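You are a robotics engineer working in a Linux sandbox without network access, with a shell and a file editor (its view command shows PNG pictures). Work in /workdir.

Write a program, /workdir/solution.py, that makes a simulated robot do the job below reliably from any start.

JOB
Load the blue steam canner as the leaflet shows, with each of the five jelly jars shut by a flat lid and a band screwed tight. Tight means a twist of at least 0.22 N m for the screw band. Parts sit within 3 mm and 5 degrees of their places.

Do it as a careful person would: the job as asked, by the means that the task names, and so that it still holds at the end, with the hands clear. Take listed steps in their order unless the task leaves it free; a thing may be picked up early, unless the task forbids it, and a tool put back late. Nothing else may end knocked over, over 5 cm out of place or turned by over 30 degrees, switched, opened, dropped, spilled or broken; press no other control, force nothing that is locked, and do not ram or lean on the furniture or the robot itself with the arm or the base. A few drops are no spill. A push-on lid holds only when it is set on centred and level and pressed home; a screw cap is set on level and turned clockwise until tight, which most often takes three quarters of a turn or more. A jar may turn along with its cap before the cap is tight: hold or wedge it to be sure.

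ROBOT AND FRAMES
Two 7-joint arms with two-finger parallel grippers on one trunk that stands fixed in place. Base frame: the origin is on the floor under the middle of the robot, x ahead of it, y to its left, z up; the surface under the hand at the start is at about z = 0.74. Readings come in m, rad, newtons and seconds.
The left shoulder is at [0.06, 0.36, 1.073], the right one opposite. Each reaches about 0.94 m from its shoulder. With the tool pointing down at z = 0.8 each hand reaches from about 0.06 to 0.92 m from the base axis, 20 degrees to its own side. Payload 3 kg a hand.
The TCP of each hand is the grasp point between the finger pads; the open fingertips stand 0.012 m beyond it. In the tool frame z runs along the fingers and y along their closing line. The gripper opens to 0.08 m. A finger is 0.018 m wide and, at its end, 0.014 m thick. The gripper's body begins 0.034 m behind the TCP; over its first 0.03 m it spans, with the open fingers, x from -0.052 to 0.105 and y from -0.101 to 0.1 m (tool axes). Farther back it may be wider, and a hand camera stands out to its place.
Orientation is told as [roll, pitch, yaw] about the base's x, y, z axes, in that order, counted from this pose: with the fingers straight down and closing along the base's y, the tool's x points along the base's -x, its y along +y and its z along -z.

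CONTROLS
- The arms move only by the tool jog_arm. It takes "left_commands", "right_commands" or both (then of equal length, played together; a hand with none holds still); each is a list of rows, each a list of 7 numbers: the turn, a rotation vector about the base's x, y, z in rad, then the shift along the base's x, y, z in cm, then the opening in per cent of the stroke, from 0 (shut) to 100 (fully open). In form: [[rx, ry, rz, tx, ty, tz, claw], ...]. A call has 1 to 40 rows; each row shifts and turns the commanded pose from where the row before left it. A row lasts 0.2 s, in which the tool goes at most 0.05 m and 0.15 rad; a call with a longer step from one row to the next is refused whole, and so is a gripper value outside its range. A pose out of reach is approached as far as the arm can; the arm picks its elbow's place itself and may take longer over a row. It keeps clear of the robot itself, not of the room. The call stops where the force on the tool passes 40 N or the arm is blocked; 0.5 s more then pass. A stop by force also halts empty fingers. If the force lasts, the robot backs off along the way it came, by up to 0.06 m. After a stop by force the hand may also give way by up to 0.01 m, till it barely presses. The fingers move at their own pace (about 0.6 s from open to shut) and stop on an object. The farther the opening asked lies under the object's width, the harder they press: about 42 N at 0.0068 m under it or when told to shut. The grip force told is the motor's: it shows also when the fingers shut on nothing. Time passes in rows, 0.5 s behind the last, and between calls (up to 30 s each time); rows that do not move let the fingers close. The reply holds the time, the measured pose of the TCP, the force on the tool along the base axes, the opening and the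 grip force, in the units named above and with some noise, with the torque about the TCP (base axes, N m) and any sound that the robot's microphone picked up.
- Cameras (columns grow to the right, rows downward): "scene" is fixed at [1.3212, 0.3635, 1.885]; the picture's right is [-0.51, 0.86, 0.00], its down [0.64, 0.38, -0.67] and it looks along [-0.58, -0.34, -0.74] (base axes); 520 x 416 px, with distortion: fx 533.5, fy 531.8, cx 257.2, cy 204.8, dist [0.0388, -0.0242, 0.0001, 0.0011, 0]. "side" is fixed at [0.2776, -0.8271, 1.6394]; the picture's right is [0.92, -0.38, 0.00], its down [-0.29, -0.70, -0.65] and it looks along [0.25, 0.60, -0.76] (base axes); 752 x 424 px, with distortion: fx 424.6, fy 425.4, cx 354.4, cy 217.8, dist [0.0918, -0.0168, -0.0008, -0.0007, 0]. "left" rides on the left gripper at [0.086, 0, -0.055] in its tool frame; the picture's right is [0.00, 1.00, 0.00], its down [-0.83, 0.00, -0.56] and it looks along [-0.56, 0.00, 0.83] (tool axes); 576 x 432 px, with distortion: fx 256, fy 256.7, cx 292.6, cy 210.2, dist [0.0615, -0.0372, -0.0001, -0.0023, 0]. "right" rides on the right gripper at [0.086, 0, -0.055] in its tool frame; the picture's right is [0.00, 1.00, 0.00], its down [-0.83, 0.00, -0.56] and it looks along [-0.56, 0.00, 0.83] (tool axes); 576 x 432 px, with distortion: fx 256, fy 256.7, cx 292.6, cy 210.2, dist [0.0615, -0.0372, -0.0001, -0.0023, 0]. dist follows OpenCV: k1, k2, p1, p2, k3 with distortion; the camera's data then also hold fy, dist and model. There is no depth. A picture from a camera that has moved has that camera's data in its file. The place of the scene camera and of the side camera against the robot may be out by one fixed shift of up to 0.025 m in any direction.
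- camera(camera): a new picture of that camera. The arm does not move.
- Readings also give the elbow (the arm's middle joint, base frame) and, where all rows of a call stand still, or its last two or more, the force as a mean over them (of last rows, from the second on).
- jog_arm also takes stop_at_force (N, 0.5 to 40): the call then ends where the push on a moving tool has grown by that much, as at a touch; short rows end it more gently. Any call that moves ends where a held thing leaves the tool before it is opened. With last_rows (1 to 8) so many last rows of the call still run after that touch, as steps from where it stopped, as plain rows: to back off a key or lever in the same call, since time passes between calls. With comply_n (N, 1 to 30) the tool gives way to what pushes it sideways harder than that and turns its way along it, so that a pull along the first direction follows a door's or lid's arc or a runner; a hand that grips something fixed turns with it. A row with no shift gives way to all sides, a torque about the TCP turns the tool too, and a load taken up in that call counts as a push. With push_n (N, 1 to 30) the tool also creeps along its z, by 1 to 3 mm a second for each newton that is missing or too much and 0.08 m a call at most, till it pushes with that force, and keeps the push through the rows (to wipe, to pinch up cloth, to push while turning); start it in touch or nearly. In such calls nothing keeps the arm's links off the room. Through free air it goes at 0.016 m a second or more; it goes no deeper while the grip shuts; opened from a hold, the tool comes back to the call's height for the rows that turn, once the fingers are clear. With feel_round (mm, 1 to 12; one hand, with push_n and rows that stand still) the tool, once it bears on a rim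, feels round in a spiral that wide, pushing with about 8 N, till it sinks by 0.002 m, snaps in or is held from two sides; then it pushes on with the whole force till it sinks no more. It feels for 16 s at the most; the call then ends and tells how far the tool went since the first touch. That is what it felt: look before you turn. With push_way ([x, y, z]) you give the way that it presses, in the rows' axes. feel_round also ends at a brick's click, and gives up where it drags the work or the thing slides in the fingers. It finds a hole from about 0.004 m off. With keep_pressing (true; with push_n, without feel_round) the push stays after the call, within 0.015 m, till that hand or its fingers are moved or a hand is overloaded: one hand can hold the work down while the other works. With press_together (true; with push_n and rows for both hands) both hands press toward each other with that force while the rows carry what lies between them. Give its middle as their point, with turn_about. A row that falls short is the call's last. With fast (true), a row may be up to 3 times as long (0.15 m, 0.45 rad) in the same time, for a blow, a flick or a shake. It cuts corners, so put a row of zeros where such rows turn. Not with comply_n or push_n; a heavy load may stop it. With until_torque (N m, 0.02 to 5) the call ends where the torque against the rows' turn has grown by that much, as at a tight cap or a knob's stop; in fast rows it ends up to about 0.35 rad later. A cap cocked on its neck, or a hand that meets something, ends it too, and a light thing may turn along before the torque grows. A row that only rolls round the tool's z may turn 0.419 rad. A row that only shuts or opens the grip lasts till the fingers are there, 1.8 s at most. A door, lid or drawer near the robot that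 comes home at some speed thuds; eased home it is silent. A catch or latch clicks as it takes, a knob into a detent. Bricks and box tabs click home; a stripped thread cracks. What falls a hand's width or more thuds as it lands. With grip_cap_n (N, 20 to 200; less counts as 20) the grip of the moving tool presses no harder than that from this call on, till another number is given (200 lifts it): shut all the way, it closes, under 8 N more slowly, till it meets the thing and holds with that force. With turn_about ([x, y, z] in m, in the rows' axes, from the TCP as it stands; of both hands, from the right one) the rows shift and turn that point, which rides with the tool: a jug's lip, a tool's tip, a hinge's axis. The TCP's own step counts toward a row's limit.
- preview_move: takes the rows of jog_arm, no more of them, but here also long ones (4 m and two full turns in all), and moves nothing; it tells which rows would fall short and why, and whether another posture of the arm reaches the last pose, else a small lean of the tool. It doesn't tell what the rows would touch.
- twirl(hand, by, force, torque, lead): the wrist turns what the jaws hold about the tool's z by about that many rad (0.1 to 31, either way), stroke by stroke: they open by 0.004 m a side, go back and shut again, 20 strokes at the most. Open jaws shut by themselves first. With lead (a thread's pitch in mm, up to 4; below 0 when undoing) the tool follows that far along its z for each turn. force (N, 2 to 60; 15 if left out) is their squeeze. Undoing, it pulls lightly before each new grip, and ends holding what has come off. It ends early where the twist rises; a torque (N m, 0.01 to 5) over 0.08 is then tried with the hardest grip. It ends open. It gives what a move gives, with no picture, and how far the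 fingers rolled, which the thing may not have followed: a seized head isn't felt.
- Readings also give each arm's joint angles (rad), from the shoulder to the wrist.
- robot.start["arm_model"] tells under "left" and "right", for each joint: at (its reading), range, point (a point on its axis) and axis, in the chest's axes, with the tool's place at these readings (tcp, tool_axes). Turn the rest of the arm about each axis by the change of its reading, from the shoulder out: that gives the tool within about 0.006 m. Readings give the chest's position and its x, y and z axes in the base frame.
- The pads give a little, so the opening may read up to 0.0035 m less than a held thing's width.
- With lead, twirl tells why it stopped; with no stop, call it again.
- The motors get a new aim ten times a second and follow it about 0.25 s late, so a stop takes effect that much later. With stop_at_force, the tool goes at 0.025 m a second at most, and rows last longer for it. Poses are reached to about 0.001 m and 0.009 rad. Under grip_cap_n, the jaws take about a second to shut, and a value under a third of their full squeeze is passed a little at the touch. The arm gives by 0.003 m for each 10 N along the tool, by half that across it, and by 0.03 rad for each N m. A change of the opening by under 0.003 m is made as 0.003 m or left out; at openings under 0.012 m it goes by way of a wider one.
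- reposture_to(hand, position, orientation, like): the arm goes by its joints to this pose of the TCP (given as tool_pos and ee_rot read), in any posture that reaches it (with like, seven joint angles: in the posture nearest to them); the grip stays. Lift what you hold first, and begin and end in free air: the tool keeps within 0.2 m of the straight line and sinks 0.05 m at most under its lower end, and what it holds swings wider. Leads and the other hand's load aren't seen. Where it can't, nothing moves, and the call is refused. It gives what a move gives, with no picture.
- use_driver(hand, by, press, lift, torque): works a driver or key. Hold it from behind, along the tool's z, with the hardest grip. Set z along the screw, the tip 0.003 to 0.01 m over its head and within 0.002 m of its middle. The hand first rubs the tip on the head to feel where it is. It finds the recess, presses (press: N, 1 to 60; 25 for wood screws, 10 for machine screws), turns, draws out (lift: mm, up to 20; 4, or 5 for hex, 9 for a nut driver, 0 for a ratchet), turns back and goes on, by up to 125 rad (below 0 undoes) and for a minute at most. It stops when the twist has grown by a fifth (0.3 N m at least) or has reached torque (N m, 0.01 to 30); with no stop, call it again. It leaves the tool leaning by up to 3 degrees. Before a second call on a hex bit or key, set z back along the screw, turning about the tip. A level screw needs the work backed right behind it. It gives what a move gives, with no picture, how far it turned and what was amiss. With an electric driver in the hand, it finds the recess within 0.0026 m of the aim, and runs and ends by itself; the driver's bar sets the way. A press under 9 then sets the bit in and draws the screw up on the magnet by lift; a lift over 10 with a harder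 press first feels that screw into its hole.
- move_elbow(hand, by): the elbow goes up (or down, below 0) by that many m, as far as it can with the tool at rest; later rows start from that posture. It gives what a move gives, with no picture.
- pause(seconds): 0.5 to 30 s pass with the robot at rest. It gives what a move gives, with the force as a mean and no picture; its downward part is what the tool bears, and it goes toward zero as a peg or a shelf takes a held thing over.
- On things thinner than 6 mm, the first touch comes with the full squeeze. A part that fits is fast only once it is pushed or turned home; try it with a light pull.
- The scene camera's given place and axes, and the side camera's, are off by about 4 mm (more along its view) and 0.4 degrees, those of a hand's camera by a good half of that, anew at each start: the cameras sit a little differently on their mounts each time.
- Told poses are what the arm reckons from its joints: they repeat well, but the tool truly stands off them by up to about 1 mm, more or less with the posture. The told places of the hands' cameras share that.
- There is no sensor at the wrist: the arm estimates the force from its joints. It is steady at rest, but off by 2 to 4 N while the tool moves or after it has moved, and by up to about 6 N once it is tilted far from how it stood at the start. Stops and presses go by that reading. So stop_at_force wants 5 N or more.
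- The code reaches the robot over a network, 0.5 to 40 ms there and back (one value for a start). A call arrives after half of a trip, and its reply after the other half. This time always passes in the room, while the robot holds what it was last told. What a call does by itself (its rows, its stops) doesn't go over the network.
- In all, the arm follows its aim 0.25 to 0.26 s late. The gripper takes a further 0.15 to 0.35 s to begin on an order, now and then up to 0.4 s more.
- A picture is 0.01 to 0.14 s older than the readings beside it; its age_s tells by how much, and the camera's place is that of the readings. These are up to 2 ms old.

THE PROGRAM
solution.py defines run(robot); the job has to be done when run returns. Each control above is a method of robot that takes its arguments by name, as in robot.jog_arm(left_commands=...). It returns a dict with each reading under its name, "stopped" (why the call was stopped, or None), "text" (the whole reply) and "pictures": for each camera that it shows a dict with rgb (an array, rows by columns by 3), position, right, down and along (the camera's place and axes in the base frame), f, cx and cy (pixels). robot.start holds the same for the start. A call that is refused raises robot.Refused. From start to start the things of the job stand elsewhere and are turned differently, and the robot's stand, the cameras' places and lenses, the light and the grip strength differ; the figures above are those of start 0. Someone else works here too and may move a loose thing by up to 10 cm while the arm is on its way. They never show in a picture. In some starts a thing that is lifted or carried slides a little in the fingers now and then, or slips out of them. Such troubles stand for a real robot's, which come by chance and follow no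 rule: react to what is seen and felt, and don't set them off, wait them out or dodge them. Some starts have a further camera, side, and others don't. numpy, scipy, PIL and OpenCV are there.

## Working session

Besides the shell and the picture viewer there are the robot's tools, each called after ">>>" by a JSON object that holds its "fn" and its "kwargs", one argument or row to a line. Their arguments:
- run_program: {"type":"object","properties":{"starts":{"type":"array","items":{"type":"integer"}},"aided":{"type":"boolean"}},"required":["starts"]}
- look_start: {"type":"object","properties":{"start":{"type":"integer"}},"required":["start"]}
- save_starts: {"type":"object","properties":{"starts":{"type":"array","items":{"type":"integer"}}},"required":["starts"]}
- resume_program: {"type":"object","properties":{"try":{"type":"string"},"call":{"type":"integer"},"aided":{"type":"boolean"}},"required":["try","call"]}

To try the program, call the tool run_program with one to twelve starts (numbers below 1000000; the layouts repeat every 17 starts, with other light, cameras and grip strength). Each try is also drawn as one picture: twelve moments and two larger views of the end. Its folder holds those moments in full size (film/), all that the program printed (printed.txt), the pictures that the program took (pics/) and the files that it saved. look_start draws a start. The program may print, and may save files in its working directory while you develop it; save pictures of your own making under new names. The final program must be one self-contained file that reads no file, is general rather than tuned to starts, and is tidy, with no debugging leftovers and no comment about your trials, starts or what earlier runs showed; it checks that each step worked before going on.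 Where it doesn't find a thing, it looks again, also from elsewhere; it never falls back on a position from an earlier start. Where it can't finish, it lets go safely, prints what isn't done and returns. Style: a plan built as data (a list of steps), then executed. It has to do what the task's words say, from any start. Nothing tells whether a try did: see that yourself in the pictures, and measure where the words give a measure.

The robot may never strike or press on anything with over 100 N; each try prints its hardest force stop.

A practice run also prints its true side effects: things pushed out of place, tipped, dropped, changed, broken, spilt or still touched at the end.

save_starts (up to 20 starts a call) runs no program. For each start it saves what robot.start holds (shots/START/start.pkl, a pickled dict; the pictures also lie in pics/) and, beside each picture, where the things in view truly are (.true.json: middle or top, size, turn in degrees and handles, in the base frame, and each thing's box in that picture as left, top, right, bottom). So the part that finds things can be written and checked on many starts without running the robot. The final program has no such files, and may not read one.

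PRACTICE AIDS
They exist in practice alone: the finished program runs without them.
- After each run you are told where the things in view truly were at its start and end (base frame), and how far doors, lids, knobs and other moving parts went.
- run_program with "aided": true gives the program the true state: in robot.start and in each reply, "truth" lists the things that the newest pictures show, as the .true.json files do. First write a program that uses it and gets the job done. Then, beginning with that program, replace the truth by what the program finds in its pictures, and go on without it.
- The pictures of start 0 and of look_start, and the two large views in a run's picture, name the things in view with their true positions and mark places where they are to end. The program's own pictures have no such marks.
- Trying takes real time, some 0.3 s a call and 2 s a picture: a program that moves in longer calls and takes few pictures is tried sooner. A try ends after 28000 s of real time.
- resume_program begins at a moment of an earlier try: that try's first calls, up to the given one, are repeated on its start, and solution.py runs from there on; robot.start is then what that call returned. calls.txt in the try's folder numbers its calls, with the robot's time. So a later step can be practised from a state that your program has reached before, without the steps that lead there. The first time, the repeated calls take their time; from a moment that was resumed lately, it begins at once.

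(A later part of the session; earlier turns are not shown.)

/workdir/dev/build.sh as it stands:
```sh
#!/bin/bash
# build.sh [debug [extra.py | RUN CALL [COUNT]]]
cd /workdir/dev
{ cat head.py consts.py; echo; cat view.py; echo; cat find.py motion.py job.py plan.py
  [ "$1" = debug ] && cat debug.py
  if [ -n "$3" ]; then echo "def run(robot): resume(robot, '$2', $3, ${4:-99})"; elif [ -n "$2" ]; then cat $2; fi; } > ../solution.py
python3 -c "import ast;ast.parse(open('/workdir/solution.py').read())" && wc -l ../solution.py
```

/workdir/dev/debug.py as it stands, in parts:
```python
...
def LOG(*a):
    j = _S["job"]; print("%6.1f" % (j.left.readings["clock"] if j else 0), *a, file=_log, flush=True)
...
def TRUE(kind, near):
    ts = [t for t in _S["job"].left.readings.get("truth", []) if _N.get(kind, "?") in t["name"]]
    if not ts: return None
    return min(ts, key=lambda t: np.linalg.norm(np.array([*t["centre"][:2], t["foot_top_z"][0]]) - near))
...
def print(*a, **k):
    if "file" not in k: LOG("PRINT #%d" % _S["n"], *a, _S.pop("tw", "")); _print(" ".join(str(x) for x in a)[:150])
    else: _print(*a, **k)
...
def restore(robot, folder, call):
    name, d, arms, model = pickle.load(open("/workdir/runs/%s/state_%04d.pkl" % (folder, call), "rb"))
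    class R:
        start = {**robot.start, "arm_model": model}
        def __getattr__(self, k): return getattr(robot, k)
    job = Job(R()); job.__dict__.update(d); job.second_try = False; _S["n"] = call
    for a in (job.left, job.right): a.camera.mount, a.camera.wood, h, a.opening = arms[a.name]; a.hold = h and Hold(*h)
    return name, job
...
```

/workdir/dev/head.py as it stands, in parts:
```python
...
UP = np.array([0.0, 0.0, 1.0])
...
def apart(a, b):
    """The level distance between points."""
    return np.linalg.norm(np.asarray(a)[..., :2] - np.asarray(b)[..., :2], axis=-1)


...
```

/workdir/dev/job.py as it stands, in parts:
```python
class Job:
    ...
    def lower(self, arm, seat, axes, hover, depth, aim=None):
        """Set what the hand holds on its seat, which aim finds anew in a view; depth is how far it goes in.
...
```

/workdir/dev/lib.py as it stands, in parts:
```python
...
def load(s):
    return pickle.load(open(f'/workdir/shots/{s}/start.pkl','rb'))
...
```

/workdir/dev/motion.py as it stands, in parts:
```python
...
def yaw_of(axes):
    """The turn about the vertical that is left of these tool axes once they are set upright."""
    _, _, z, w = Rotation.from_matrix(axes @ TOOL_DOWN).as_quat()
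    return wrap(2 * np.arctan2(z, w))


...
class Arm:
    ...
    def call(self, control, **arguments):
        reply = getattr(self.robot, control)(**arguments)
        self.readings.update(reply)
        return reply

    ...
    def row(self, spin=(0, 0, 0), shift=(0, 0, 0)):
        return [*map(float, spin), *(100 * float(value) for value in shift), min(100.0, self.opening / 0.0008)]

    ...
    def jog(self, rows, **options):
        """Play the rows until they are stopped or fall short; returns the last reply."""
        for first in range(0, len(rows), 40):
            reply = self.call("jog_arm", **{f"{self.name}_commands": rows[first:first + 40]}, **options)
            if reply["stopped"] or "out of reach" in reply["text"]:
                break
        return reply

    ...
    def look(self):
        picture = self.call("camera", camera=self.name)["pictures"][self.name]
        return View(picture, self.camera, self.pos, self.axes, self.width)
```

>>> {"fn": "run_program", "kwargs": {
  "starts": [52,53,55,57,59,60,61,63,64,66],
  "aided": true
}}

```text
start 52: the program ran to its end; ended at 2366 s after 1826 calls; force stops 0; side effects: none; picture: runs/033_start52/film.png
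truly, at the start (base frame, m): canner pan middle [0.727, -0.069, 0.759], turned -87.0 degrees; jar rack middle [0.831, -0.478, 0.771], turned -169.0 degrees; small jelly jar middle [0.553, 0.4, 0.769], turned -177.0 degrees; flat sealing lid middle [0.519, -0.249, 0.76], turned -95.0 degrees; small jelly jar middle [0.526, 0.303, 0.769], turned -171.0 degrees; flat sealing lid middle [0.513, -0.311, 0.76], turned -95.0 degrees; small jelly jar middle [0.56, 0.209, 0.769], turned -75.0 degrees; flat sealing lid middle [0.507, -0.374, 0.76], turned -95.0 degrees; small jelly jar middle [0.477, 0.066, 0.769], turned 28.0 degrees; flat sealing lid middle [0.502, -0.437, 0.76], turned -95.0 degrees; small jelly jar middle [0.758, 0.121, 0.769], turned 35.0 degrees; flat sealing lid middle [0.496, -0.5, 0.76], turned -95.0 degrees; glass canner dome middle [0.769, 0.334, 0.787], turned 133.0 degrees; dial thermometer middle [0.6, -0.068, 0.763], turned 175.0 degrees; screw band middle [0.563, -0.128, 0.746], turned -83.0 degrees; screw band middle [0.603, -0.291, 0.746], turned -105.0 degrees
truly, at the end (base frame, m): canner pan middle [0.727, -0.069, 0.759], turned -87.0 degrees; jar rack middle [0.73, -0.07, 0.775], turned -132.0 degrees; small jelly jar middle [0.743, -0.129, 0.784], turned -163.0 degrees; flat sealing lid middle [0.754, -0.014, 0.813], turned -111.0 degrees; small jelly jar middle [0.789, -0.076, 0.784], turned -63.0 degrees; flat sealing lid middle [0.685, -0.03, 0.813], turned 141.0 degrees; small jelly jar middle [0.679, -0.1, 0.784], turned -40.0 degrees; flat sealing lid middle [0.79, -0.076, 0.813], turned -170.0 degrees; small jelly jar middle [0.754, -0.014, 0.784], turned 42.0 degrees; flat sealing lid middle [0.679, -0.101, 0.813],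 turned -63.0 degrees; small jelly jar middle [0.685, -0.03, 0.784], turned 60.0 degrees; flat sealing lid middle [0.742, -0.13, 0.813], turned -153.0 degrees; glass canner dome middle [0.769, 0.334, 0.787], turned 133.0 degrees; dial thermometer middle [0.6, -0.068, 0.763], turned 175.0 degrees; screw band middle [0.563, -0.128, 0.746], turned -83.0 degrees; screw band middle [0.603, -0.291, 0.746], turned -105.0 degrees
band 1 tight: the band doesn't get tight
band 1 tight: the band is moving
band 1 tight: the band doesn't get tight
band 1 tight: the band is moving
band 1 tight: the band is moving
band 1 tight: the band is moving
band 1 tight: the band is moving
band 1 tight: the band is moving
Not done: band 1 tight, band 2 on its jar, band 2 tight, band 3 on its jar, band 3 tight, band 4 on its jar, band 4 tight, band 5 on its jar, band 5 t

start 53: the program ran to its end; ended at 1633 s after 899 calls; force stops 0; side effects: none; picture: runs/033_start53/film.png
truly, at the start (base frame, m): canner pan middle [0.76, -0.04, 0.759], turned -90.0 degrees; jar rack middle [0.817, -0.427, 0.771], turned 87.0 degrees; small jelly jar middle [0.701, 0.328, 0.769], turned 169.0 degrees; flat sealing lid middle [0.573, -0.194, 0.76], turned -90.0 degrees; small jelly jar middle [0.623, 0.308, 0.769], turned -4.0 degrees; flat sealing lid middle [0.573, -0.257, 0.76], turned -90.0 degrees; small jelly jar middle [0.577, 0.139, 0.769], turned -146.0 degrees; flat sealing lid middle [0.573, -0.32, 0.76], turned -90.0 degrees; small jelly jar middle [0.549, 0.005, 0.769], turned 114.0 degrees; flat sealing lid middle [0.573, -0.383, 0.76], turned -90.0 degrees; small jelly jar middle [0.758, 0.189, 0.769], turned -94.0 degrees; flat sealing lid middle [0.573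, -0.446, 0.76], turned -90.0 degrees; glass canner dome middle [0.926, 0.303, 0.787], turned 85.0 degrees; dial thermometer middle [0.648, -0.18, 0.752], turned 59.0 degrees; screw band middle [0.593, -0.105, 0.746], turned -92.0 degrees; screw band middle [0.645, -0.26, 0.746], turned -90.0 degrees
truly, at the end (base frame, m): canner pan middle [0.76, -0.04, 0.759], turned -90.0 degrees; jar rack middle [0.76, -0.039, 0.775], turned -163.0 degrees; small jelly jar middle [0.743, 0.019, 0.784], turned 62.0 degrees; flat sealing lid middle [0.739, -0.096, 0.813], turned 110.0 degrees; small jelly jar middle [0.809, -0.005, 0.784], turned -127.0 degrees; flat sealing lid middle [0.809, -0.076, 0.813], turned -36.0 degrees; small jelly jar middle [0.701, -0.038, 0.784], turned -162.0 degrees; flat sealing lid middle [0.81, -0.005, 0.813], turned -129.0 degrees; small jelly jar middle [0.739, -0.096, 0.784], turned -173.0 degrees; flat sealing lid middle [0.701, -0.037, 0.813], turned 179.0 degrees; small jelly jar middle [0.808, -0.076, 0.784], turned -92.0 degrees; flat sealing lid middle [0.743, 0.019, 0.813], turned 127.0 degrees; glass canner dome middle [0.761, -0.041, 0.815], turned 18.0 degrees; dial thermometer middle [0.761, -0.041, 0.849], turned -71.0 degrees; screw band middle [0.743, 0.019, 0.81], turned -148.0 degrees; screw band middle [0.701, -0.038, 0.81], turned -88.0 degrees
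thermometer into the dome: the thermometer lay too closely hemmed in and is moved
The canner is loaded.

start 55: the program ran to its end; ended at 3456 s after 2777 calls; force stops 0; side effects: none; picture: runs/033_start55/film.png
truly, at the start (base frame, m): canner pan middle [0.66, 0.01, 0.759], turned -90.0 degrees; jar rack middle [0.691, -0.326, 0.771], turned -88.0 degrees; small jelly jar middle [0.483, 0.482, 0.769], turned -124.0 degrees; flat sealing lid middle [0.446, -0.147, 0.76], turned -90.0 degrees; small jelly jar middle [0.536, 0.378, 0.769], turned -13.0 degrees; flat sealing lid middle [0.446, -0.21, 0.76], turned -90.0 degrees; small jelly jar middle [0.474, 0.263, 0.769], turned 25.0 degrees; flat sealing lid middle [0.445, -0.273, 0.76], turned -90.0 degrees; small jelly jar middle [0.483, 0.101, 0.769], turned -67.0 degrees; flat sealing lid middle [0.445, -0.336, 0.76], turned -90.0 degrees; small jelly jar middle [0.613, 0.192, 0.769], turned 129.0 degrees; flat sealing lid middle [0.444, -0.399, 0.76], turned -90.0 degrees; glass canner dome middle [0.735, 0.387, 0.787], turned -65.0 degrees; dial thermometer middle [0.454, 0.021, 0.752], turned 163.0 degrees; screw band middle [0.48, -0.066, 0.746], turned -96.0 degrees; screw band middle [0.526, -0.212, 0.746], turned -93.0 degrees
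truly, at the end (base frame, m): canner pan middle [0.66, 0.01, 0.759], turned -90.0 degrees; jar rack middle [0.661, 0.011, 0.775], turned -53.0 degrees; small jelly jar middle [0.68, -0.047, 0.784], turned 118.0 degrees; flat sealing lid middle [0.721, 0.012, 0.813], turned 170.0 degrees; small jelly jar middle [0.721, 0.012, 0.784], turned -108.0 degrees; flat sealing lid middle [0.681, -0.046, 0.813], turned 124.0 degrees; small jelly jar middle [0.61, 0.045, 0.784], turned -28.0 degrees; flat sealing lid middle [0.613, -0.025, 0.813], turned -157.0 degrees; small jelly jar middle [0.678, 0.068, 0.784], turned -142.0 degrees; flat sealing lid middle [0.611, 0.046, 0.813], turned 164.0 degrees; small jelly jar middle [0.613, -0.025, 0.784], turned 91.0 degrees; flat sealing lid middle [0.678, 0.068, 0.813], turned -113.0 degrees; glass canner dome middle [0.66, 0.011, 0.815], turned -101.0 degrees; dial thermometer middle [0.659, 0.011, 0.849], turned 68.0 degrees; screw band middle [0.613, -0.025, 0.81], turned -143.0 degrees; screw band middle [0.678, 0.068, 0.81], turned -97.0 degrees
rack into the pan: the rack isn't where it was
lid 5 on its jar: the right arm was stopped in row 3 (right hand): the held thing left the tool; the commanded pose is now the measured one
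The canner is loaded.

start 57: the program ran to its end; ended at 1516 s after 824 calls; force stops 0; side effects: none; picture: runs/033_start57/film.png
truly, at the start (base frame, m): canner pan middle [0.81, -0.09, 0.759], turned -90.0 degrees; jar rack middle [0.859, -0.407, 0.771], turned -90.0 degrees; small jelly jar middle [0.656, 0.282, 0.769], turned 85.0 degrees; flat sealing lid middle [0.609, -0.244, 0.76], turned -89.0 degrees; small jelly jar middle [0.561, 0.099, 0.769], turned -2.0 degrees; flat sealing lid middle [0.61, -0.307, 0.76], turned -89.0 degrees; small jelly jar middle [0.655, 0.118, 0.769], turned 115.0 degrees; flat sealing lid middle [0.61, -0.37, 0.76], turned -89.0 degrees; small jelly jar middle [0.617, -0.043, 0.769], turned -10.0 degrees; flat sealing lid middle [0.611, -0.433, 0.76], turned -89.0 degrees; small jelly jar middle [0.843, 0.1, 0.769], turned 150.0 degrees; flat sealing lid middle [0.612, -0.496, 0.76], turned -89.0 degrees; glass canner dome middle [0.876, 0.301, 0.787], turned 23.0 degrees; dial thermometer middle [0.92, -0.306, 0.768], turned 61.0 degrees; screw band middle [0.636, -0.14, 0.746], turned -109.0 degrees; screw band middle [0.7, -0.281, 0.746], turned -110.0 degrees
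truly, at the end (base frame, m): canner pan middle [0.81, -0.09, 0.759], turned -90.0 degrees; jar rack middle [0.812, -0.09, 0.775], turned -73.0 degrees; small jelly jar middle [0.869, -0.109, 0.784], turned -61.0 degrees; flat sealing lid middle [0.869, -0.11, 0.813], turned -81.0 degrees; small jelly jar middle [0.849, -0.042, 0.784], turned 40.0 degrees; flat sealing lid middle [0.777, -0.04, 0.813], turned 154.0 degrees; small jelly jar middle [0.777, -0.041, 0.784], turned -132.0 degrees; flat sealing lid middle [0.755, -0.108, 0.813], turned -89.0 degrees; small jelly jar middle [0.754, -0.107, 0.784], turned 124.0 degrees; flat sealing lid middle [0.849, -0.043, 0.813], turned 160.0 degrees; small jelly jar middle [0.812, -0.151, 0.784], turned -157.0 degrees; flat sealing lid middle [0.811, -0.151, 0.813], turned -87.0 degrees; glass canner dome middle [0.876, 0.301, 0.787], turned 23.0 degrees; dial thermometer middle [0.92, -0.311, 0.763], turned 72.0 degrees; screw band middle [0.636, -0.14, 0.746], turned -109.0 degrees; screw band middle [0.777, -0.041, 0.81], turned 139.0 degrees
lid 2 on its jar: the right arm was stopped in row 18 (right hand): the held thing left the tool; the commanded pose is now the measured one
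band 3 tight: the right arm was stopped in row 3 (right hand): the held thing left the tool; the commanded pose is now the measured one
band 3 tight: the band isn't where it was
band 3 tight: the band isn't where it was
band 3 tight: the band isn't where it was
band 3 tight: the band isn't where it was
band 3 tight: the band isn't where it was
band 3 tight: the band isn't where it was
band 3 tight: the band isn't where it was
Not done: band 3 tight, band 4 on its jar, band 4 tight, band 5 on its jar, band 5 tight, rack in the pan's middle, dome on the pan, thermometer into

start 59: the program ran to its end; ended at 1341 s after 648 calls; force stops 0; side effects: none; picture: runs/033_start59/film.png
truly, at the start (base frame, m): canner pan middle [0.71, -0.09, 0.759], turned -90.0 degrees; jar rack middle [0.758, -0.427, 0.771], turned -90.0 degrees; small jelly jar middle [0.551, 0.333, 0.769], turned 127.0 degrees; flat sealing lid middle [0.515, -0.247, 0.76], turned -92.0 degrees; small jelly jar middle [0.528, 0.246, 0.769], turned -71.0 degrees; flat sealing lid middle [0.514, -0.31, 0.76], turned -92.0 degrees; small jelly jar middle [0.554, 0.158, 0.769], turned 36.0 degrees; flat sealing lid middle [0.512, -0.372, 0.76], turned -92.0 degrees; small jelly jar middle [0.501, -0.027, 0.769], turned -81.0 degrees; flat sealing lid middle [0.51, -0.435, 0.76], turned -92.0 degrees; small jelly jar middle [0.721, 0.073, 0.769], turned 145.0 degrees; flat sealing lid middle [0.509, -0.498, 0.76], turned -92.0 degrees; glass canner dome middle [0.806, 0.285, 0.787], turned 150.0 degrees; dial thermometer middle [0.848, -0.283, 0.763], turned 148.0 degrees; screw band middle [0.595, -0.23, 0.746], turned -90.0 degrees; screw band middle [0.592, -0.306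, 0.746], turned -87.0 degrees
truly, at the end (base frame, m): canner pan middle [0.71, -0.09, 0.759], turned -90.0 degrees; jar rack middle [0.711, -0.09, 0.775], turned -39.0 degrees; small jelly jar middle [0.744, -0.141, 0.784], turned 166.0 degrees; flat sealing lid middle [0.712, -0.03, 0.813], turned -176.0 degrees; small jelly jar middle [0.713, -0.03, 0.784], turned -50.0 degrees; flat sealing lid middle [0.655, -0.069, 0.813], turned -110.0 degrees; small jelly jar middle [0.673, -0.137, 0.784], turned 99.0 degrees; flat sealing lid middle [0.743, -0.14, 0.813], turned -56.0 degrees; small jelly jar middle [0.654, -0.069, 0.784], turned -17.0 degrees; flat sealing lid middle [0.743, -0.14, 0.816], turned -62.0 degrees; small jelly jar middle [0.768, -0.074, 0.784], turned 66.0 degrees; flat sealing lid middle [0.768, -0.075, 0.813], turned -86.0 degrees; glass canner dome middle [0.806, 0.285, 0.787], turned 150.0 degrees; dial thermometer middle [0.848, -0.288, 0.763], turned 147.0 degrees; screw band middle [0.595, -0.23, 0.746], turned -90.0 degrees; screw band middle [0.592, -0.306, 0.746], turned -87.0 degrees
lid 3 on its jar: the lid isn't where it was
lid 3 on its jar: the hand met something on its way to the lid
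lid 3 on its jar: the lid lies askew
lid 4 on its jar: the lid isn't where it was
lid 5 on its jar: the lid isn't where it was
lid 5 on its jar: the lid isn't properly between the fingers
lid 5 on its jar: the lid isn't where it was
lid 5 on its jar: the lid isn't where it was
lid 5 on its jar: the lid isn't where it was
lid 5 on its jar: the lid isn't where it was
lid 5 on its jar: the lid isn't where it was
lid 5 on its jar: the lid isn't where it was
Not done: lid 5 on its jar, band 1 on its jar, band 1 tight, band 2 on its jar, band 2 tight, band 3 on its jar, band 3 tight, band 4 on its jar, band

start 60: the program ran to its end; ended at 1524 s after 889 calls; force stops 0; side effects: none; picture: runs/033_start60/film.png
truly, at the start (base frame, m): canner pan middle [0.748, 0.064, 0.759], turned -93.0 degrees; jar rack middle [0.753, -0.354, 0.771], turned -173.0 degrees; small jelly jar middle [0.653, 0.488, 0.769], turned -62.0 degrees; flat sealing lid middle [0.504, -0.055, 0.76], turned -87.0 degrees; small jelly jar middle [0.669, 0.378, 0.769], turned -86.0 degrees; flat sealing lid middle [0.507, -0.118, 0.76], turned -87.0 degrees; small jelly jar middle [0.536, 0.387, 0.769], turned 24.0 degrees; flat sealing lid middle [0.509, -0.181, 0.76], turned -87.0 degrees; small jelly jar middle [0.511, 0.195, 0.769], turned -52.0 degrees; flat sealing lid middle [0.512, -0.244, 0.76], turned -87.0 degrees; small jelly jar middle [0.615, 0.238, 0.769], turned -88.0 degrees; flat sealing lid middle [0.515, -0.307, 0.76], turned -87.0 degrees; glass canner dome middle [0.852, 0.404, 0.787], turned 19.0 degrees; dial thermometer middle [0.793, -0.218, 0.763], turned 178.0 degrees; screw band middle [0.588, -0.058, 0.746], turned -89.0 degrees;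 screw band middle [0.594, -0.165, 0.746], turned -107.0 degrees
truly, at the end (base frame, m): canner pan middle [0.749, 0.063, 0.759], turned -93.0 degrees; jar rack middle [0.748, 0.063, 0.775], turned 165.0 degrees; small jelly jar middle [0.698, 0.095, 0.784], turned -137.0 degrees; flat sealing lid middle [0.702, 0.026, 0.813], turned -140.0 degrees; small jelly jar middle [0.702, 0.026, 0.784], turned 90.0 degrees; flat sealing lid middle [0.808, 0.066, 0.813], turned -74.0 degrees; small jelly jar middle [0.808, 0.066, 0.784], turned -176.0 degrees; flat sealing lid middle [0.77, 0.007, 0.813], turned -79.0 degrees; small jelly jar middle [0.77, 0.007, 0.784], turned -140.0 degrees; flat sealing lid middle [0.764, 0.122, 0.813], turned -85.0 degrees; small jelly jar middle [0.764, 0.122, 0.784], turned 159.0 degrees; flat sealing lid middle [0.698, 0.096, 0.813], turned 68.0 degrees; glass canner dome middle [0.75, 0.063, 0.815], turned -47.0 degrees; dial thermometer middle [0.75, 0.063, 0.849], turned 170.0 degrees; screw band middle [0.77, 0.007, 0.81], turned -35.0 degrees; screw band middle [0.808, 0.066, 0.81], turned 50.0 degrees
The canner is loaded.

start 61: the program ran to its end; ended at 650 s after 344 calls; force stops 0; side effects: none; picture: runs/033_start61/film.png
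truly, at the start (base frame, m): canner pan middle [0.613, -0.033, 0.759], turned -88.0 degrees; jar rack middle [0.72, -0.455, 0.771], turned -76.0 degrees; small jelly jar middle [0.46, 0.397, 0.769], turned -19.0 degrees; flat sealing lid middle [0.408, -0.162, 0.76], turned -93.0 degrees; small jelly jar middle [0.457, 0.314, 0.769], turned 116.0 degrees; flat sealing lid middle [0.405, -0.225, 0.76], turned -93.0 degrees; small jelly jar middle [0.468, 0.217, 0.769], turned -97.0 degrees; flat sealing lid middle [0.401, -0.288, 0.76], turned -93.0 degrees; small jelly jar middle [0.44, 0.023, 0.769], turned 175.0 degrees; flat sealing lid middle [0.398, -0.35, 0.76], turned -93.0 degrees; small jelly jar middle [0.631, 0.136, 0.769], turned -73.0 degrees; flat sealing lid middle [0.394, -0.413, 0.76], turned -93.0 degrees; glass canner dome middle [0.648, 0.323, 0.787], turned -106.0 degrees; dial thermometer middle [0.727, -0.341, 0.763], turned 88.0 degrees; screw band middle [0.497, -0.192, 0.746], turned -91.0 degrees; screw band middle [0.495, -0.26, 0.746], turned -90.0 degrees
truly, at the end (base frame, m): canner pan middle [0.613, -0.033, 0.759], turned -88.0 degrees; jar rack middle [0.613, -0.033, 0.775], turned -34.0 degrees; small jelly jar middle [0.651, -0.079, 0.784], turned -36.0 degrees; flat sealing lid middle [0.608, 0.021, 0.814], turned -154.0 degrees; small jelly jar middle [0.556, -0.016, 0.784], turned 152.0 degrees; flat sealing lid middle [0.405, -0.225, 0.76], turned -93.0 degrees; small jelly jar middle [0.67, -0.012, 0.784], turned -133.0 degrees; flat sealing lid middle [0.401, -0.288, 0.76], turned -93.0 degrees; small jelly jar middle [0.58, -0.082, 0.784], turned 127.0 degrees; flat sealing lid middle [0.398, -0.35, 0.76], turned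 -93.0 degrees; small jelly jar middle [0.611, 0.026, 0.784], turned -86.0 degrees; flat sealing lid middle [0.67, -0.012, 0.813], turned -74.0 degrees; glass canner dome middle [0.648, 0.323, 0.787], turned -106.0 degrees; dial thermometer middle [0.727, -0.341, 0.763], turned 88.0 degrees; screw band middle [0.497, -0.192, 0.746], turned -91.0 degrees; screw band middle [0.495, -0.26, 0.746], turned -90.0 degrees
lid 2 on its jar: the right arm was stopped in row 17 (right hand): the held thing left the tool; the commanded pose is now the measured one
lid 2 on its jar: the lid lies askew
lid 2 on its jar: the lid lies askew
lid 2 on its jar: the lid lies askew
lid 2 on its jar: the lid lies askew
lid 2 on its jar: the lid lies askew
lid 2 on its jar: the lid lies askew
lid 2 on its jar: the lid lies askew
Not done: lid 2 on its jar, lid 3 on its jar, lid 4 on its jar, lid 5 on its jar, band 1 on its jar, band 1 tight, band 2 on its jar, band 2 tight, ba

start 63: the program ran to its end; ended at 1966 s after 1045 calls; force stops 0; side effects: none; picture: runs/033_start63/film.png
truly, at the start (base frame, m): canner pan middle [0.76, -0.14, 0.759], turned -90.0 degrees; jar rack middle [0.871, -0.561, 0.771], turned 162.0 degrees; small jelly jar middle [0.557, 0.311, 0.769], turned 179.0 degrees; flat sealing lid middle [0.543, -0.207, 0.76], turned -89.0 degrees; small jelly jar middle [0.573, 0.181, 0.769], turned -62.0 degrees; flat sealing lid middle [0.544, -0.27, 0.76], turned -89.0 degrees; small jelly jar middle [0.685, 0.014, 0.769], turned -88.0 degrees; flat sealing lid middle [0.546, -0.333, 0.76], turned -89.0 degrees; small jelly jar middle [0.564, -0.054, 0.769], turned -78.0 degrees; flat sealing lid middle [0.547, -0.396, 0.76], turned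 -89.0 degrees; small jelly jar middle [0.814, 0.013, 0.769], turned -176.0 degrees; flat sealing lid middle [0.548, -0.459, 0.76], turned -89.0 degrees; glass canner dome middle [0.814, 0.219, 0.787], turned -162.0 degrees; dial thermometer middle [0.742, -0.395, 0.763], turned 43.0 degrees; screw band middle [0.631, -0.289, 0.746], turned -95.0 degrees; screw band middle [0.645, -0.36, 0.746], turned -90.0 degrees
truly, at the end (base frame, m): canner pan middle [0.76, -0.14, 0.759], turned -90.0 degrees; jar rack middle [0.761, -0.139, 0.775], turned 1.0 degrees; small jelly jar middle [0.818, -0.156, 0.784], turned -44.0 degrees; flat sealing lid middle [0.796, -0.09, 0.813], turned 161.0 degrees; small jelly jar middle [0.704, -0.158, 0.784], turned -112.0 degrees; flat sealing lid middle [0.723, -0.091, 0.813], turned -17.0 degrees; small jelly jar middle [0.796, -0.089, 0.784], turned 91.0 degrees; flat sealing lid middle [0.704, -0.157, 0.813], turned -157.0 degrees; small jelly jar middle [0.761, -0.199, 0.784], turned 18.0 degrees; flat sealing lid middle [0.761, -0.198, 0.813], turned 118.0 degrees; small jelly jar middle [0.724, -0.09, 0.784], turned -67.0 degrees; flat sealing lid middle [0.818, -0.156, 0.813], turned 160.0 degrees; glass canner dome middle [0.76, -0.141, 0.815], turned -143.0 degrees; dial thermometer middle [0.759, -0.141, 0.849], turned 172.0 degrees; screw band middle [0.761, -0.199, 0.81], turned -129.0 degrees; screw band middle [0.796, -0.089, 0.81], turned -101.0 degrees
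band 2 on its jar: the band isn't where it was
thermometer into the dome: the right arm was stopped in row 4 (right hand): the held thing left the tool; the commanded pose is now the measured one
thermometer into the dome: the stem doesn't go into the knob
thermometer into the dome: the right arm was stopped in row 4 (right hand): the held thing left the tool; the commanded pose is now the measured one
The canner is loaded.

start 64: the program ran to its end; ended at 1594 s after 887 calls; force stops 0; side effects: none; picture: runs/033_start64/film.png
truly, at the start (base frame, m): canner pan middle [0.591, -0.089, 0.759], turned -90.0 degrees; jar rack middle [0.699, -0.524, 0.771], turned 89.0 degrees; small jelly jar middle [0.422, 0.346, 0.769], turned 20.0 degrees; flat sealing lid middle [0.397, -0.224, 0.76], turned -86.0 degrees; small jelly jar middle [0.43, 0.237, 0.769], turned -150.0 degrees; flat sealing lid middle [0.402, -0.286, 0.76], turned -86.0 degrees; small jelly jar middle [0.402, 0.152, 0.769], turned -85.0 degrees; flat sealing lid middle [0.407, -0.349, 0.76], turned -86.0 degrees; small jelly jar middle [0.407, -0.073, 0.769], turned -86.0 degrees; flat sealing lid middle [0.411, -0.412, 0.76], turned -86.0 degrees; small jelly jar middle [0.631, 0.117, 0.769], turned -1.0 degrees; flat sealing lid middle [0.416, -0.475, 0.76], turned -86.0 degrees; glass canner dome middle [0.634, 0.315, 0.787], turned 161.0 degrees; dial thermometer middle [0.767, -0.163, 0.752], turned 3.0 degrees; screw band middle [0.495, -0.23, 0.746], turned -90.0 degrees; screw band middle [0.577, -0.346, 0.746], turned -120.0 degrees
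truly, at the end (base frame, m): canner pan middle [0.591, -0.089, 0.759], turned -90.0 degrees; jar rack middle [0.591, -0.089, 0.775], turned 129.0 degrees; small jelly jar middle [0.642, -0.122, 0.784], turned -95.0 degrees; flat sealing lid middle [0.641, -0.121, 0.813], turned 171.0 degrees; small jelly jar middle [0.532, -0.092, 0.784], turned 91.0 degrees; flat sealing lid middle [0.532, -0.092, 0.813], turned 118.0 degrees; small jelly jar middle [0.638, -0.051, 0.784], turned -172.0 degrees; flat sealing lid middle [0.576, -0.148, 0.813], turned 102.0 degrees; small jelly jar middle [0.575, -0.148, 0.784], turned -171.0 degrees; flat sealing lid middle [0.569, -0.034, 0.813], turned 133.0 degrees; small jelly jar middle [0.57, -0.033, 0.784], turned -95.0 degrees; flat sealing lid middle [0.638, -0.051, 0.813], turned -143.0 degrees; glass canner dome middle [0.591, -0.091, 0.815], turned 125.0 degrees; dial thermometer middle [0.591, -0.09, 0.849], turned 61.0 degrees; screw band middle [0.575, -0.148, 0.81], turned -94.0 degrees; screw band middle [0.642, -0.122, 0.81], turned -140.0 degrees
band 5 tight: the hand met something on its way to the band
band 5 tight: the hand met something on its way to the band
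thermometer into the dome: the thermometer lay too closely hemmed in and is moved
The canner is loaded.

start 66: the program ran to its end; ended at 776 s after 412 calls; force stops 0; side effects: none; picture: runs/033_start66/film.png
truly, at the start (base frame, m): canner pan middle [0.694, 0.02, 0.759], turned -90.0 degrees; jar rack middle [0.767, -0.353, 0.771], turned -94.0 degrees; small jelly jar middle [0.634, 0.388, 0.769], turned -103.0 degrees; flat sealing lid middle [0.521, -0.145, 0.76], turned -91.0 degrees; small jelly jar middle [0.533, 0.44, 0.769], turned -13.0 degrees; flat sealing lid middle [0.52, -0.208, 0.76], turned -91.0 degrees; small jelly jar middle [0.613, 0.298, 0.769], turned -24.0 degrees; flat sealing lid middle [0.518, -0.271, 0.76], turned -91.0 degrees; small jelly jar middle [0.51, 0.168, 0.769], turned -70.0 degrees; flat sealing lid middle [0.517, -0.334, 0.76], turned -91.0 degrees; small jelly jar middle [0.597, 0.207, 0.769], turned -158.0 degrees; flat sealing lid middle [0.515, -0.397, 0.76], turned -91.0 degrees; glass canner dome middle [0.872, 0.387, 0.787], turned -70.0 degrees; dial thermometer middle [0.56, -0.044, 0.763], turned 154.0 degrees; screw band middle [0.595, -0.13, 0.746], turned -90.0 degrees; screw band middle [0.595, -0.21, 0.746], turned -90.0 degrees
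truly, at the end (base frame, m): canner pan middle [0.694, 0.02, 0.759], turned -90.0 degrees; jar rack middle [0.694, 0.021, 0.775], turned -64.0 degrees; small jelly jar middle [0.654, 0.064, 0.784], turned -101.0 degrees; flat sealing lid middle [0.654, 0.064, 0.813], turned -102.0 degrees; small jelly jar middle [0.754, 0.011, 0.784], turned 4.0 degrees; flat sealing lid middle [0.52, -0.208, 0.76], turned -91.0 degrees; small jelly jar middle [0.64, -0.005, 0.784], turned 1.0 degrees; flat sealing lid middle [0.518, -0.271, 0.76], turned -91.0 degrees; small jelly jar middle [0.702, -0.037, 0.784], turned -94.0 degrees; flat sealing lid middle [0.64, -0.006, 0.813], turned -74.0 degrees; small jelly jar middle [0.723, 0.074, 0.784], turned 154.0 degrees; flat sealing lid middle [0.703, -0.037, 0.813], turned -153.0 degrees; glass canner dome middle [0.872, 0.387, 0.787], turned -70.0 degrees; dial thermometer middle [0.56, -0.044, 0.763], turned 154.0 degrees; screw band middle [0.595, -0.13, 0.746], turned -90.0 degrees; screw band middle [0.595, -0.21, 0.746], turned -90.0 degrees
jar 2 into the rack: the jar isn't where it was
lid 4 on its jar: the knob has moved
lid 4 on its jar: the knob has moved
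lid 4 on its jar: the knob has moved
lid 4 on its jar: the knob has moved
lid 4 on its jar: the knob has moved
lid 4 on its jar: the knob has moved
lid 4 on its jar: the knob has moved
lid 4 on its jar: the knob has moved
Not done: lid 4 on its jar, lid 5 on its jar, band 1 on its jar, band 1 tight, band 2 on its jar, band 2 tight, band 3 on its jar, band 3 tight, band
```

```bash
cd /workdir/dev; ls ../runs | tail -11 | tr '\n' ' '; ./sm 033 150 0; n=$(grep -m1 "STEP.*band 1 on" ../runs/033_start52/log.txt | sed 's/.*#\([0-9]*\).*/\1/'); ./lg 033_start52 $n 2000 210 | head -42
```

```text
032_start16 033_start52 033_start53 033_start55 033_start57 033_start59 033_start60 033_start61 033_start63 033_start64 033_start66 == 033_start52 16 steps; twists: 0.33/150 0.28/150 
== 033_start53 27 steps; twists: 0.72/3 0.59/3 0.59/2 0.72/3 0.63/2 
== 033_start55 27 steps; twists: 0.35/53 0.33/96 0.35/138 0.35/79 0.41/128 
== 033_start57 20 steps; twists: 0.58/3 0.6/3 
== 033_start59 14 steps; twists: 
== 033_start60 27 steps; twists: 0.61/6 0.42/4 0.69/5 0.64/6 0.59/2 
== 033_start61 11 steps; twists: 
== 033_start63 27 steps; twists: 0.66/3 0.57/2 0.5/3 0.61/3 0.55/4 
== 033_start64 27 steps; twists: 0.57/7 0.46/3 0.42/3 0.42/6 0.62/3 
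== 033_start66 13 steps; twists: 
 471.6 #288 locate lid [ 0.7891 -0.0758] moved [ 0.1 -0.1] fit 0.62 err [ 0.1 -0.8] z0.811 tilt 0
 471.6 STEP #288 band 1 on its jar
 471.6 #288 serve [right lid 0.7850] -> 2 
 471.6 #288 choose [right [[ 0.696 -0.27 0.755] [ 0.666 -0.444 0.755] [ 0.562 -0.128 0.755] [ 0.602 -0.29 0.755] [ 0.59 -0.468 0.755]] [ 0.789 -0.0757 0.8226] 0.0620 0.0000] -> [1 A(0.63,-0.00) A(-0.10,-0.00)] 
 475.5 #290 locate band [ 0.668 -0.4456] moved [ 2. -1.6] fit 0.61 err [ 65. -154.6] z0.740 tilt 0
 477.1 #292 locate band [ 0.668 -0.446] moved [ 0. -0.4] fit 0.82 err [ 65. -155.] z0.740 tilt 0
 483.0 #297 grasp [right band [ 0.668 -0.446 0.755] 0.0500] -> at [ 0.6681 -0.4463 0.7554] w 0.0504 true [0.603, -0.291] z0.740 yaw -105 tilt 0
 490.9 #300 slide band 0.0 true [-224.9 -51.9 -117.3] tilt 0
 490.9 #300 locate lid [ 0.7891 -0.0758] moved [ 0.1 -0.1] fit 0.44 err [ 0.1 -0.8] z0.811 tilt 0
 497.3 #304 right {f6} [ 0.7897 -0.0756 0.8228] yaw -2.78 F [-2.3 -0.3 2.2] T [-0.04 -0.17 -0.07] w 0.0503 touch11
 497.3 #304 lower band -> [ 0.7891 -0.0758 0.8076] at [ 0.7897 -0.0756 0.8228] left -0.2 true [0.563, -0.128] z0.740 yaw -83 tilt 0
 497.3 STEP #304 band 1 tight
 507.6 #305 right {'push_n': 9, 'until_torque': 0.4} [ 0.7897 -0.075 0.8202] yaw -1.11 F [-1.7 0.1 7.8] T [-0.28 0.17 -0.05] w 0.0503 
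 519.7 #309 grasp [right band [ 0.7897 -0.075 0.8202] 0.0500] -> at [ 0.7894 -0.0745 0.8202] w 0.0508 true [0.563, -0.128] z0.740 yaw -83 tilt 0
 526.8 #310 right {'push_n': 9, 'until_torque': 0.4} [ 0.7897 -0.0746 0.8173] yaw -1.11 F [-6.2 -1.5 8.3] T [-0.29 0.04 0.07] w 0.0505 
 531.0 #313 choose [right [[ 0.7891 -0.0758 0.818 ]] [ 0.7891 -0.0758 0.818 ] 0.0580 0.0000] -> [0 A(-0.10,-0.00) A(-0.10,-0.00)] 
 535.0 #315 locate shut jar [ 0.7894 -0.0749] moved [0.4 0.9] fit 0.60 err [ 0.4 -0.9] z0.755 tilt 0
 536.4 #317 locate shut jar [ 0.7891 -0.0751] moved [-0.3 -0.1] fit 0.64 err [ 0.1 -1.1] z0.755 tilt 0
 542.2 #322 grasp [right band [ 0.7891 -0.0751 0.818 ] 0.0500] -> at [ 0.7892 -0.0752 0.8187] w 0.0510 true [0.563, -0.128] z0.740 yaw -83 tilt 0
 552.7 #325 left reposture [0.56 0.26 1. ] [-0.2 0.3 -0.1 2.2 1.4 1.7 -2.6] 
 561.2 #330 grasp [left jar [0.5574 0. 0.93 ] 0.0510] -> at [0.5574 0.0002 0.9297] w 0.0510 true [0.557, 0.001] z0.904 yaw 15 tilt 0
1189.4 #951 twist [right [0.5574 0. 0.967 ]] -> False -0.10 0.14 0.12 0.08 0.02 -0.00 -0.05 -0.13 -0.25 -0.21 0.09 0.23 0.09 -0.01 -0.07 -0.09 -0.18 -0.23 -0.32 0.25 0.14 -0.08 -0.20 -0.03 -0.25 -0.05 -0.12 -0.
1197.2 #954 left reposture [0.42 0.42 1.05] [-0.1 -0.6 -0.1 2.7 -0.1 1. -0.1] 
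1202.9 #957 slide shut jar 0.0 true [ 0.4 0.3 -0.5] tilt 1
1202.9 #957 sight_pocket [_ 2] -> [ 0.789 -0.0758 0.755 ] 
1210.3 #961 right {f6} [ 0.79 -0.0751 0.8188] yaw -0.10 F [-0.9 0.5 2.4] T [-0.19 -0.06 0.1 ] w 0.0508 touch15
1210.3 #961 lower shut jar -> [ 0.789 -0.0758 0.755 ] at [ 0.79 -0.0751 0.8188] left 0.1 true [0.79, -0.075] z0.755 yaw -85 tilt 0
1214.3 #965 locate shut jar [ 0.7897 -0.0756] moved [0.7 0.2] fit 0.63 err [-0.3 -0.6] z0.755 tilt 0
1214.3 PRINT #965 band 1 tight: the band doesn't get tight 
1258.7 #986 locate band [ 0.7934 -0.074 ] moved [3.7 1.6] fit 0.38 err [230.4 54. ] z0.740 tilt 0
1260.1 #988 locate band NONE near [ 0.7934 -0.074 0.8076] true [0.563, -0.128] z0.740 yaw -83 tilt 0
1266.3 #990 locate band [ 0.7894 -0.0791] moved [-4. -5.1] fit 0.38 err [226.4 48.9] z0.740 tilt 0
1266.3 PRINT #990 band 1 tight: the band is moving 
1310.8 #1011 locate band [ 0.7936 -0.0742] moved [3.8 1.4] fit 0.38 err [230.6 53.8] z0.740 tilt 0
1312.2 #1013 locate band NONE near [ 0.7936 -0.0742 0.8076] true [0.563, -0.128] z0.740 yaw -83 tilt 0
1318.4 #1015 locate band [ 0.7892 -0.0781] moved [-4.3 -3.9] fit 0.34 err [226.2 49.9] z0.740 tilt 0
1329.6 #1020 grasp [right band [ 0.7892 -0.0781 0.8226] 0.0500] -> at [ 0.7893 -0.0782 0.8227] w 0.0509 true [0.563, -0.128] z0.740 yaw -83 tilt 0
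1337.2 #1021 right {'push_n': 9, 'until_torque': 0.4} [ 0.7908 -0.077 0.8219] yaw -1.12 F [-2.2 0.7 9. ] T [ 0.02 -0.42 0.04] w 0.0508 
1350.1 #1025 grasp [right band [ 0.7908 -0.077 0.8219] 0.0500] -> at [ 0.7902 -0.0767 0.822 ] w 0.0508 true [0.563, -0.128] z0.740 yaw -83 tilt 0
1357.2 #1026 right {'push_n': 9, 'until_torque': 0.4} [ 0.7905 -0.0749 0.821 ] yaw -1.10 F [-3.3 2.1 8.6] T [-0.18 -0.06 0.11] w 0.0502 
1369.9 #1030 grasp [right band [ 0.7905 -0.0749 0.821 ] 0.0500] -> at [ 0.7902 -0.0752 0.8208] w 0.0506 true [0.563, -0.128] z0.740 yaw -83 tilt 0
1377.0 #1031 right {'push_n': 9, 'until_torque': 0.4} [ 0.7909 -0.0749 0.8209] yaw -1.11 F [-3.9 -1.1 7.4] T [-0.19 -0.11 0.03] w 0.0505 
```

```bash
cd /workdir/dev; for r in 52 55; do grep ' twist ' ../runs/033_start$r/log.txt | sed -e 's/.*->//' -e 's/0\.//g' -e 's/  */ /g'| cut -c1-800 | head -4; done; grep -h ' twist ' ../runs/033_start{53,60,63,64}/log.txt | sed -e 's/.*->//' -e 's/true.*//'; python3 - <<'E'
import glob,pickle
for r in sorted(glob.glob('/workdir/runs/033*')):
    g={}
    for f in sorted(glob.glob(r+'/c*lower.pkl')):
        p=pickle.load(open(f,'rb')); g.setdefault(p['hand'],[]).append(p['state'][p['hand']+'_grip_force'])
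    print(r[-2:],{h:(min(v),max(v)) for h,v in g.items()})
E
```

```text
 False -10 14 12 08 02 -00 -05 -13 -25 -21 09 23 09 -01 -07 -09 -18 -23 -32 25 14 -08 -20 -03 -25 -05 -12 -20 05 20 20 05 01 -09 -13 -29 00 12 15 04 04 01 -08 -26 -20 15 05 03 -09 -11 04 -02 -08 -24 11 21 19 02 -00 -06 -12 -27 03 14 09 -00 -04 -13 -13 -21 -00 07 17 08 07 -01 -09 -09 -25 -18 18 23 17 09 00 -10 -22 -22 18 11 -01 -02 -17 -18 -22 -03 15 17 01 07 05 01 -06 -16 -29 04 17 18 06 -03 -08 -18 -21 06 19 24 11 03 00 -09 -12 21 22 18 06 12 08 -02 -09 -15 02 28 26 25 05 -02 -09 -14 -07 33 24 14 15 09 -03 -12 11 23 20 07 true [563, -128] z740 yaw -83 tilt 0 | true [558, 0] z903 yaw 11 tilt 1
 False 04 -02 -11 -21 -08 18 24 22 13 08 -10 -14 -26 00 17 18 06 04 -03 -11 -18 11 10 05 -04 01 -09 -12 -18 -24 -01 19 15 09 05 01 -08 -17 -08 15 16 12 06 -10 -14 -26 -12 22 21 09 15 11 07 -09 -18 -17 16 21 17 11 02 -07 -20 -18 22 14 06 07 05 -01 -12 -08 19 11 00 17 09 07 -00 -14 -17 20 28 26 17 11 06 -16 -20 11 15 18 05 05 -01 -12 -16 14 20 12 19 -04 -05 -09 -20 -33 -11 15 11 -01 -11 -18 -27 -33 00 18 22 09 05 -07 -13 -28 09 15 15 23 15 03 -05 -14 -22 -14 20 19 06 02 -02 -13 -29 -18 17 09 02 -08 -13 -23 -34 -11 21 05 true [563, -128] z740 yaw -83 tilt 0 | true [557, 0] z903 yaw 33 tilt 0
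 True 15 26 26 12 05 03 02 -04 21 14 29 12 16 05 -00 -07 01 30 05 -02 13 06 -12 -11 -13 -01 27 26 18 15 07 07 17 01 28 31 26 24 20 12 15 -01 18 12 11 18 03 -02 02 -20 -09 05 35 true [48, -066] z740 yaw -96 tilt 0 | true [49, 001] z903 yaw -17 tilt 1
 True 15 12 14 -01 -10 03 20 21 28 05 33 19 13 -03 01 00 -15 -12 21 31 14 10 02 02 -07 -01 -11 -00 28 17 15 10 11 04 -05 07 22 27 14 09 02 03 -11 -06 18 11 05 08 01 -13 10 02 -04 20 20 14 12 12 04 -02 -11 13 19 20 19 08 01 01 -16 02 06 19 18 -05 -04 17 07 -09 12 28 30 20 22 08 02 -04 00 30 28 13 10 09 01 -07 12 33 true [49, 0] z950 yaw -79 tilt 1 | true [49, 0] z902 yaw -124 tilt 1
 True 09 07 15 05 -02 -01 -10 07 24 34 26 11 09 07 01 -14 06 18 25 18 19 07 -02 -05 -14 -05 30 35 28 20 17 07 11 00 20 25 21 13 11 04 01 -06 18 15 12 03 -01 -03 -14 -18 -10 -03 24 29 20 16 12 -00 -04 -10 25 30 26 15 10 06 -03 -06 20 08 18 00 -11 -08 -11 00 -11 07 20 20 12 07 07 -04 -12 11 21 12 04 08 -01 -04 -08 05 20 14 05 -02 -12 -02 03 -08 -03 23 19 17 13 09 07 -05 -01 22 19 21 05 05 -05 -06 02 21 16 16 06 -04 -09 01 -04 -12 28 20 15 10 04 03 -13 -08 18 33 true [48, -066] z740 yaw -96 tilt 0 | true [49, -001] z904 yaw 101 tilt 0
 True 07 24 25 14 07 10 06 -06 25 30 32 22 24 15 02 03 -06 35 23 10 10 07 01 -16 -03 -15 10 17 12 06 -06 -07 -12 -20 07 22 20 11 03 -00 -06 -15 19 29 24 08 07 -02 -09 -00 -07 -06 26 27 14 21 13 10 -00 -08 22 19 20 14 07 01 -14 -10 24 27 09 06 -00 -09 -18 -02 -03 25 30 true [48, -066] z740 yaw -96 tilt 0 | true [49, -001] z903 yaw -84 tilt 0
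 True  0.36 0.48 0.72 
 True  0.21 0.45 0.59 
 True  0.39 0.59 
 True  0.35 0.50 0.72 
 True  0.41 0.63 
 True  0.45 0.44 0.29 0.24 0.19 0.61 
 True  0.28 0.42 0.42 0.37 
 True  0.23 0.03 0.17 0.50 0.69 
 True  0.22 0.24 0.07 0.34 0.48 0.64 
 True  0.45 0.59 
 True  0.10 0.40 0.66 
 True  0.27 0.57 
 True  0.34 0.48 0.50 
 True  0.38 0.45 0.61 
 True  0.23 0.35 0.55 0.52 
 True  0.24 0.35 0.21 0.23 0.11 0.36 0.57 
 True  0.31 0.46 0.34 
 True  0.37 0.38 0.42 
 True  0.33 0.42 0.25 0.18 0.06 0.36 
 True  0.30 0.37 0.62 
52 {'right': (23.0, 25.1), 'left': (23.5, 24.5)}
53 {'right': (32.1, 35.3), 'left': (34.4, 35.4)}
55 {'right': (19.1, 20.8), 'left': (19.4, 20.1)}
57 {'right': (37.0, 38.4), 'left': (36.4, 38.5)}
59 {'right': (34.2, 37.1), 'left': (35.9, 37.2)}
60 {'right': (27.4, 28.6), 'left': (27.7, 28.4)}
61 {'right': (30.3, 31.1), 'left': (30.6, 31.4)}
63 {'right': (38.5, 39.4), 'left': (38.6, 39.5)}
64 {'right': (26.4, 27.6), 'left': (26.8, 27.4)}
66 {'right': (32.7, 34.3), 'left': (33.4, 34.2)}
```

```bash
cd /workdir/dev; grep -e "grasp .left jar .0.49" ../runs/033_start55/log.txt | cut -c1-120; ls ../runs/033_start55/state_* | tr '\n' ' ' | sed 's#../runs/033_start55/state_##g'; cat > x6.py <<'E'
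def run(robot):
    name, job = restore(robot, FOLDER, STATE); R, L = job.right, job.left; R.opening = L.opening = 0
    def T(k, p):
        t = TRUE(k, p); return t["yaw"] if t and apart(t["centre"], p) < 0.02 else None
    for step in range(30):
        R.jog([R.row(-0.025 * UP, -0.000012 * UP)] * 2)
        rs = [R.call("pause", seconds=0.5) for _ in range(3)]; R.look()
        LOG("S %.0f" % np.degrees(yaw_of(R.axes)), "R", np.mean([r["right_torque"] for r in rs], 0).round(2), "L", np.mean([r["left_torque"] for r in rs], 0).round(2), "FR", np.mean([r["right_contact_force"] for r in rs], 0).round(0),
            "w %.1f %.1f" % (R.width * 1e3, L.width * 1e3), "band", T("band", R.pos), "jar", T("jar", R.pos))
E
sed -e "s/FOLDER/'033_start52'/; s/STATE/304/" x6.py > x4.py; ./build.sh debug x4.py
```

```text
0000.pkl 0015.pkl 0022.pkl 0080.pkl 0087.pkl 0107.pkl 0127.pkl 0147.pkl 0167.pkl 0187.pkl 0210.pkl 0231.pkl 0251.pkl 0271.pkl 0329.pkl 0345.pkl 0609.pkl 0625.pkl 1063.pkl 1078.pkl 1691.pkl 1707.pkl 2078.pkl 2094.pkl 2667.pkl 2693.pkl 2721.pkl 1460 ../solution.py
```

>>> {"fn": "resume_program", "kwargs": {
  "try": "033_start52",
  "call": 330,
  "aided": true
}}

```text
start 52: the program ran to its end; ended at 682 s after 150 calls; force stops 0; side effects: jc jar is still touched; jc band is still touched; picture: runs/034_start52/film.png
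truly, at the start (base frame, m): canner pan middle [0.727, -0.069, 0.759], turned -87.0 degrees; jar rack middle [0.831, -0.478, 0.771], turned -169.0 degrees; small jelly jar middle [0.553, 0.4, 0.769], turned -177.0 degrees; flat sealing lid middle [0.519, -0.249, 0.76], turned -95.0 degrees; small jelly jar middle [0.526, 0.303, 0.769], turned -171.0 degrees; flat sealing lid middle [0.513, -0.311, 0.76], turned -95.0 degrees; small jelly jar middle [0.56, 0.209, 0.769], turned -75.0 degrees; flat sealing lid middle [0.507, -0.374, 0.76], turned -95.0 degrees; small jelly jar middle [0.477, 0.066, 0.769], turned 28.0 degrees; flat sealing lid middle [0.502, -0.437, 0.76], turned -95.0 degrees; small jelly jar middle [0.758, 0.121, 0.769], turned 35.0 degrees; flat sealing lid middle [0.496, -0.5, 0.76], turned -95.0 degrees; glass canner dome middle [0.769, 0.334, 0.787], turned 133.0 degrees; dial thermometer middle [0.6, -0.068, 0.763], turned 175.0 degrees; screw band middle [0.563, -0.128, 0.746], turned -83.0 degrees; screw band middle [0.603, -0.291, 0.746], turned -105.0 degrees
truly, at the end (base frame, m): canner pan middle [0.727, -0.069, 0.759], turned -87.0 degrees; jar rack middle [0.729, -0.069, 0.775], turned -132.0 degrees; small jelly jar middle [0.742, -0.129, 0.784], turned -162.0 degrees; flat sealing lid middle [0.754, -0.014, 0.813], turned -111.0 degrees; small jelly jar middle [0.558, 0.001, 0.932], turned 11.0 degrees; flat sealing lid middle [0.684, -0.031, 0.813], turned 141.0 degrees; small jelly jar middle [0.678, -0.1, 0.784], turned -39.0 degrees; flat sealing lid middle [0.558, 0.001, 0.961], turned -92.0 degrees; small jelly jar middle [0.754, -0.014, 0.784], turned 42.0 degrees; flat sealing lid middle [0.678, -0.101, 0.813],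 turned -63.0 degrees; small jelly jar middle [0.684, -0.03, 0.784], turned 60.0 degrees; flat sealing lid middle [0.742, -0.13, 0.813], turned -153.0 degrees; glass canner dome middle [0.769, 0.334, 0.787], turned 133.0 degrees; dial thermometer middle [0.6, -0.068, 0.763], turned 175.0 degrees; screw band middle [0.563, -0.128, 0.746], turned -83.0 degrees; screw band middle [0.603, -0.291, 0.746], turned -105.0 degrees
```

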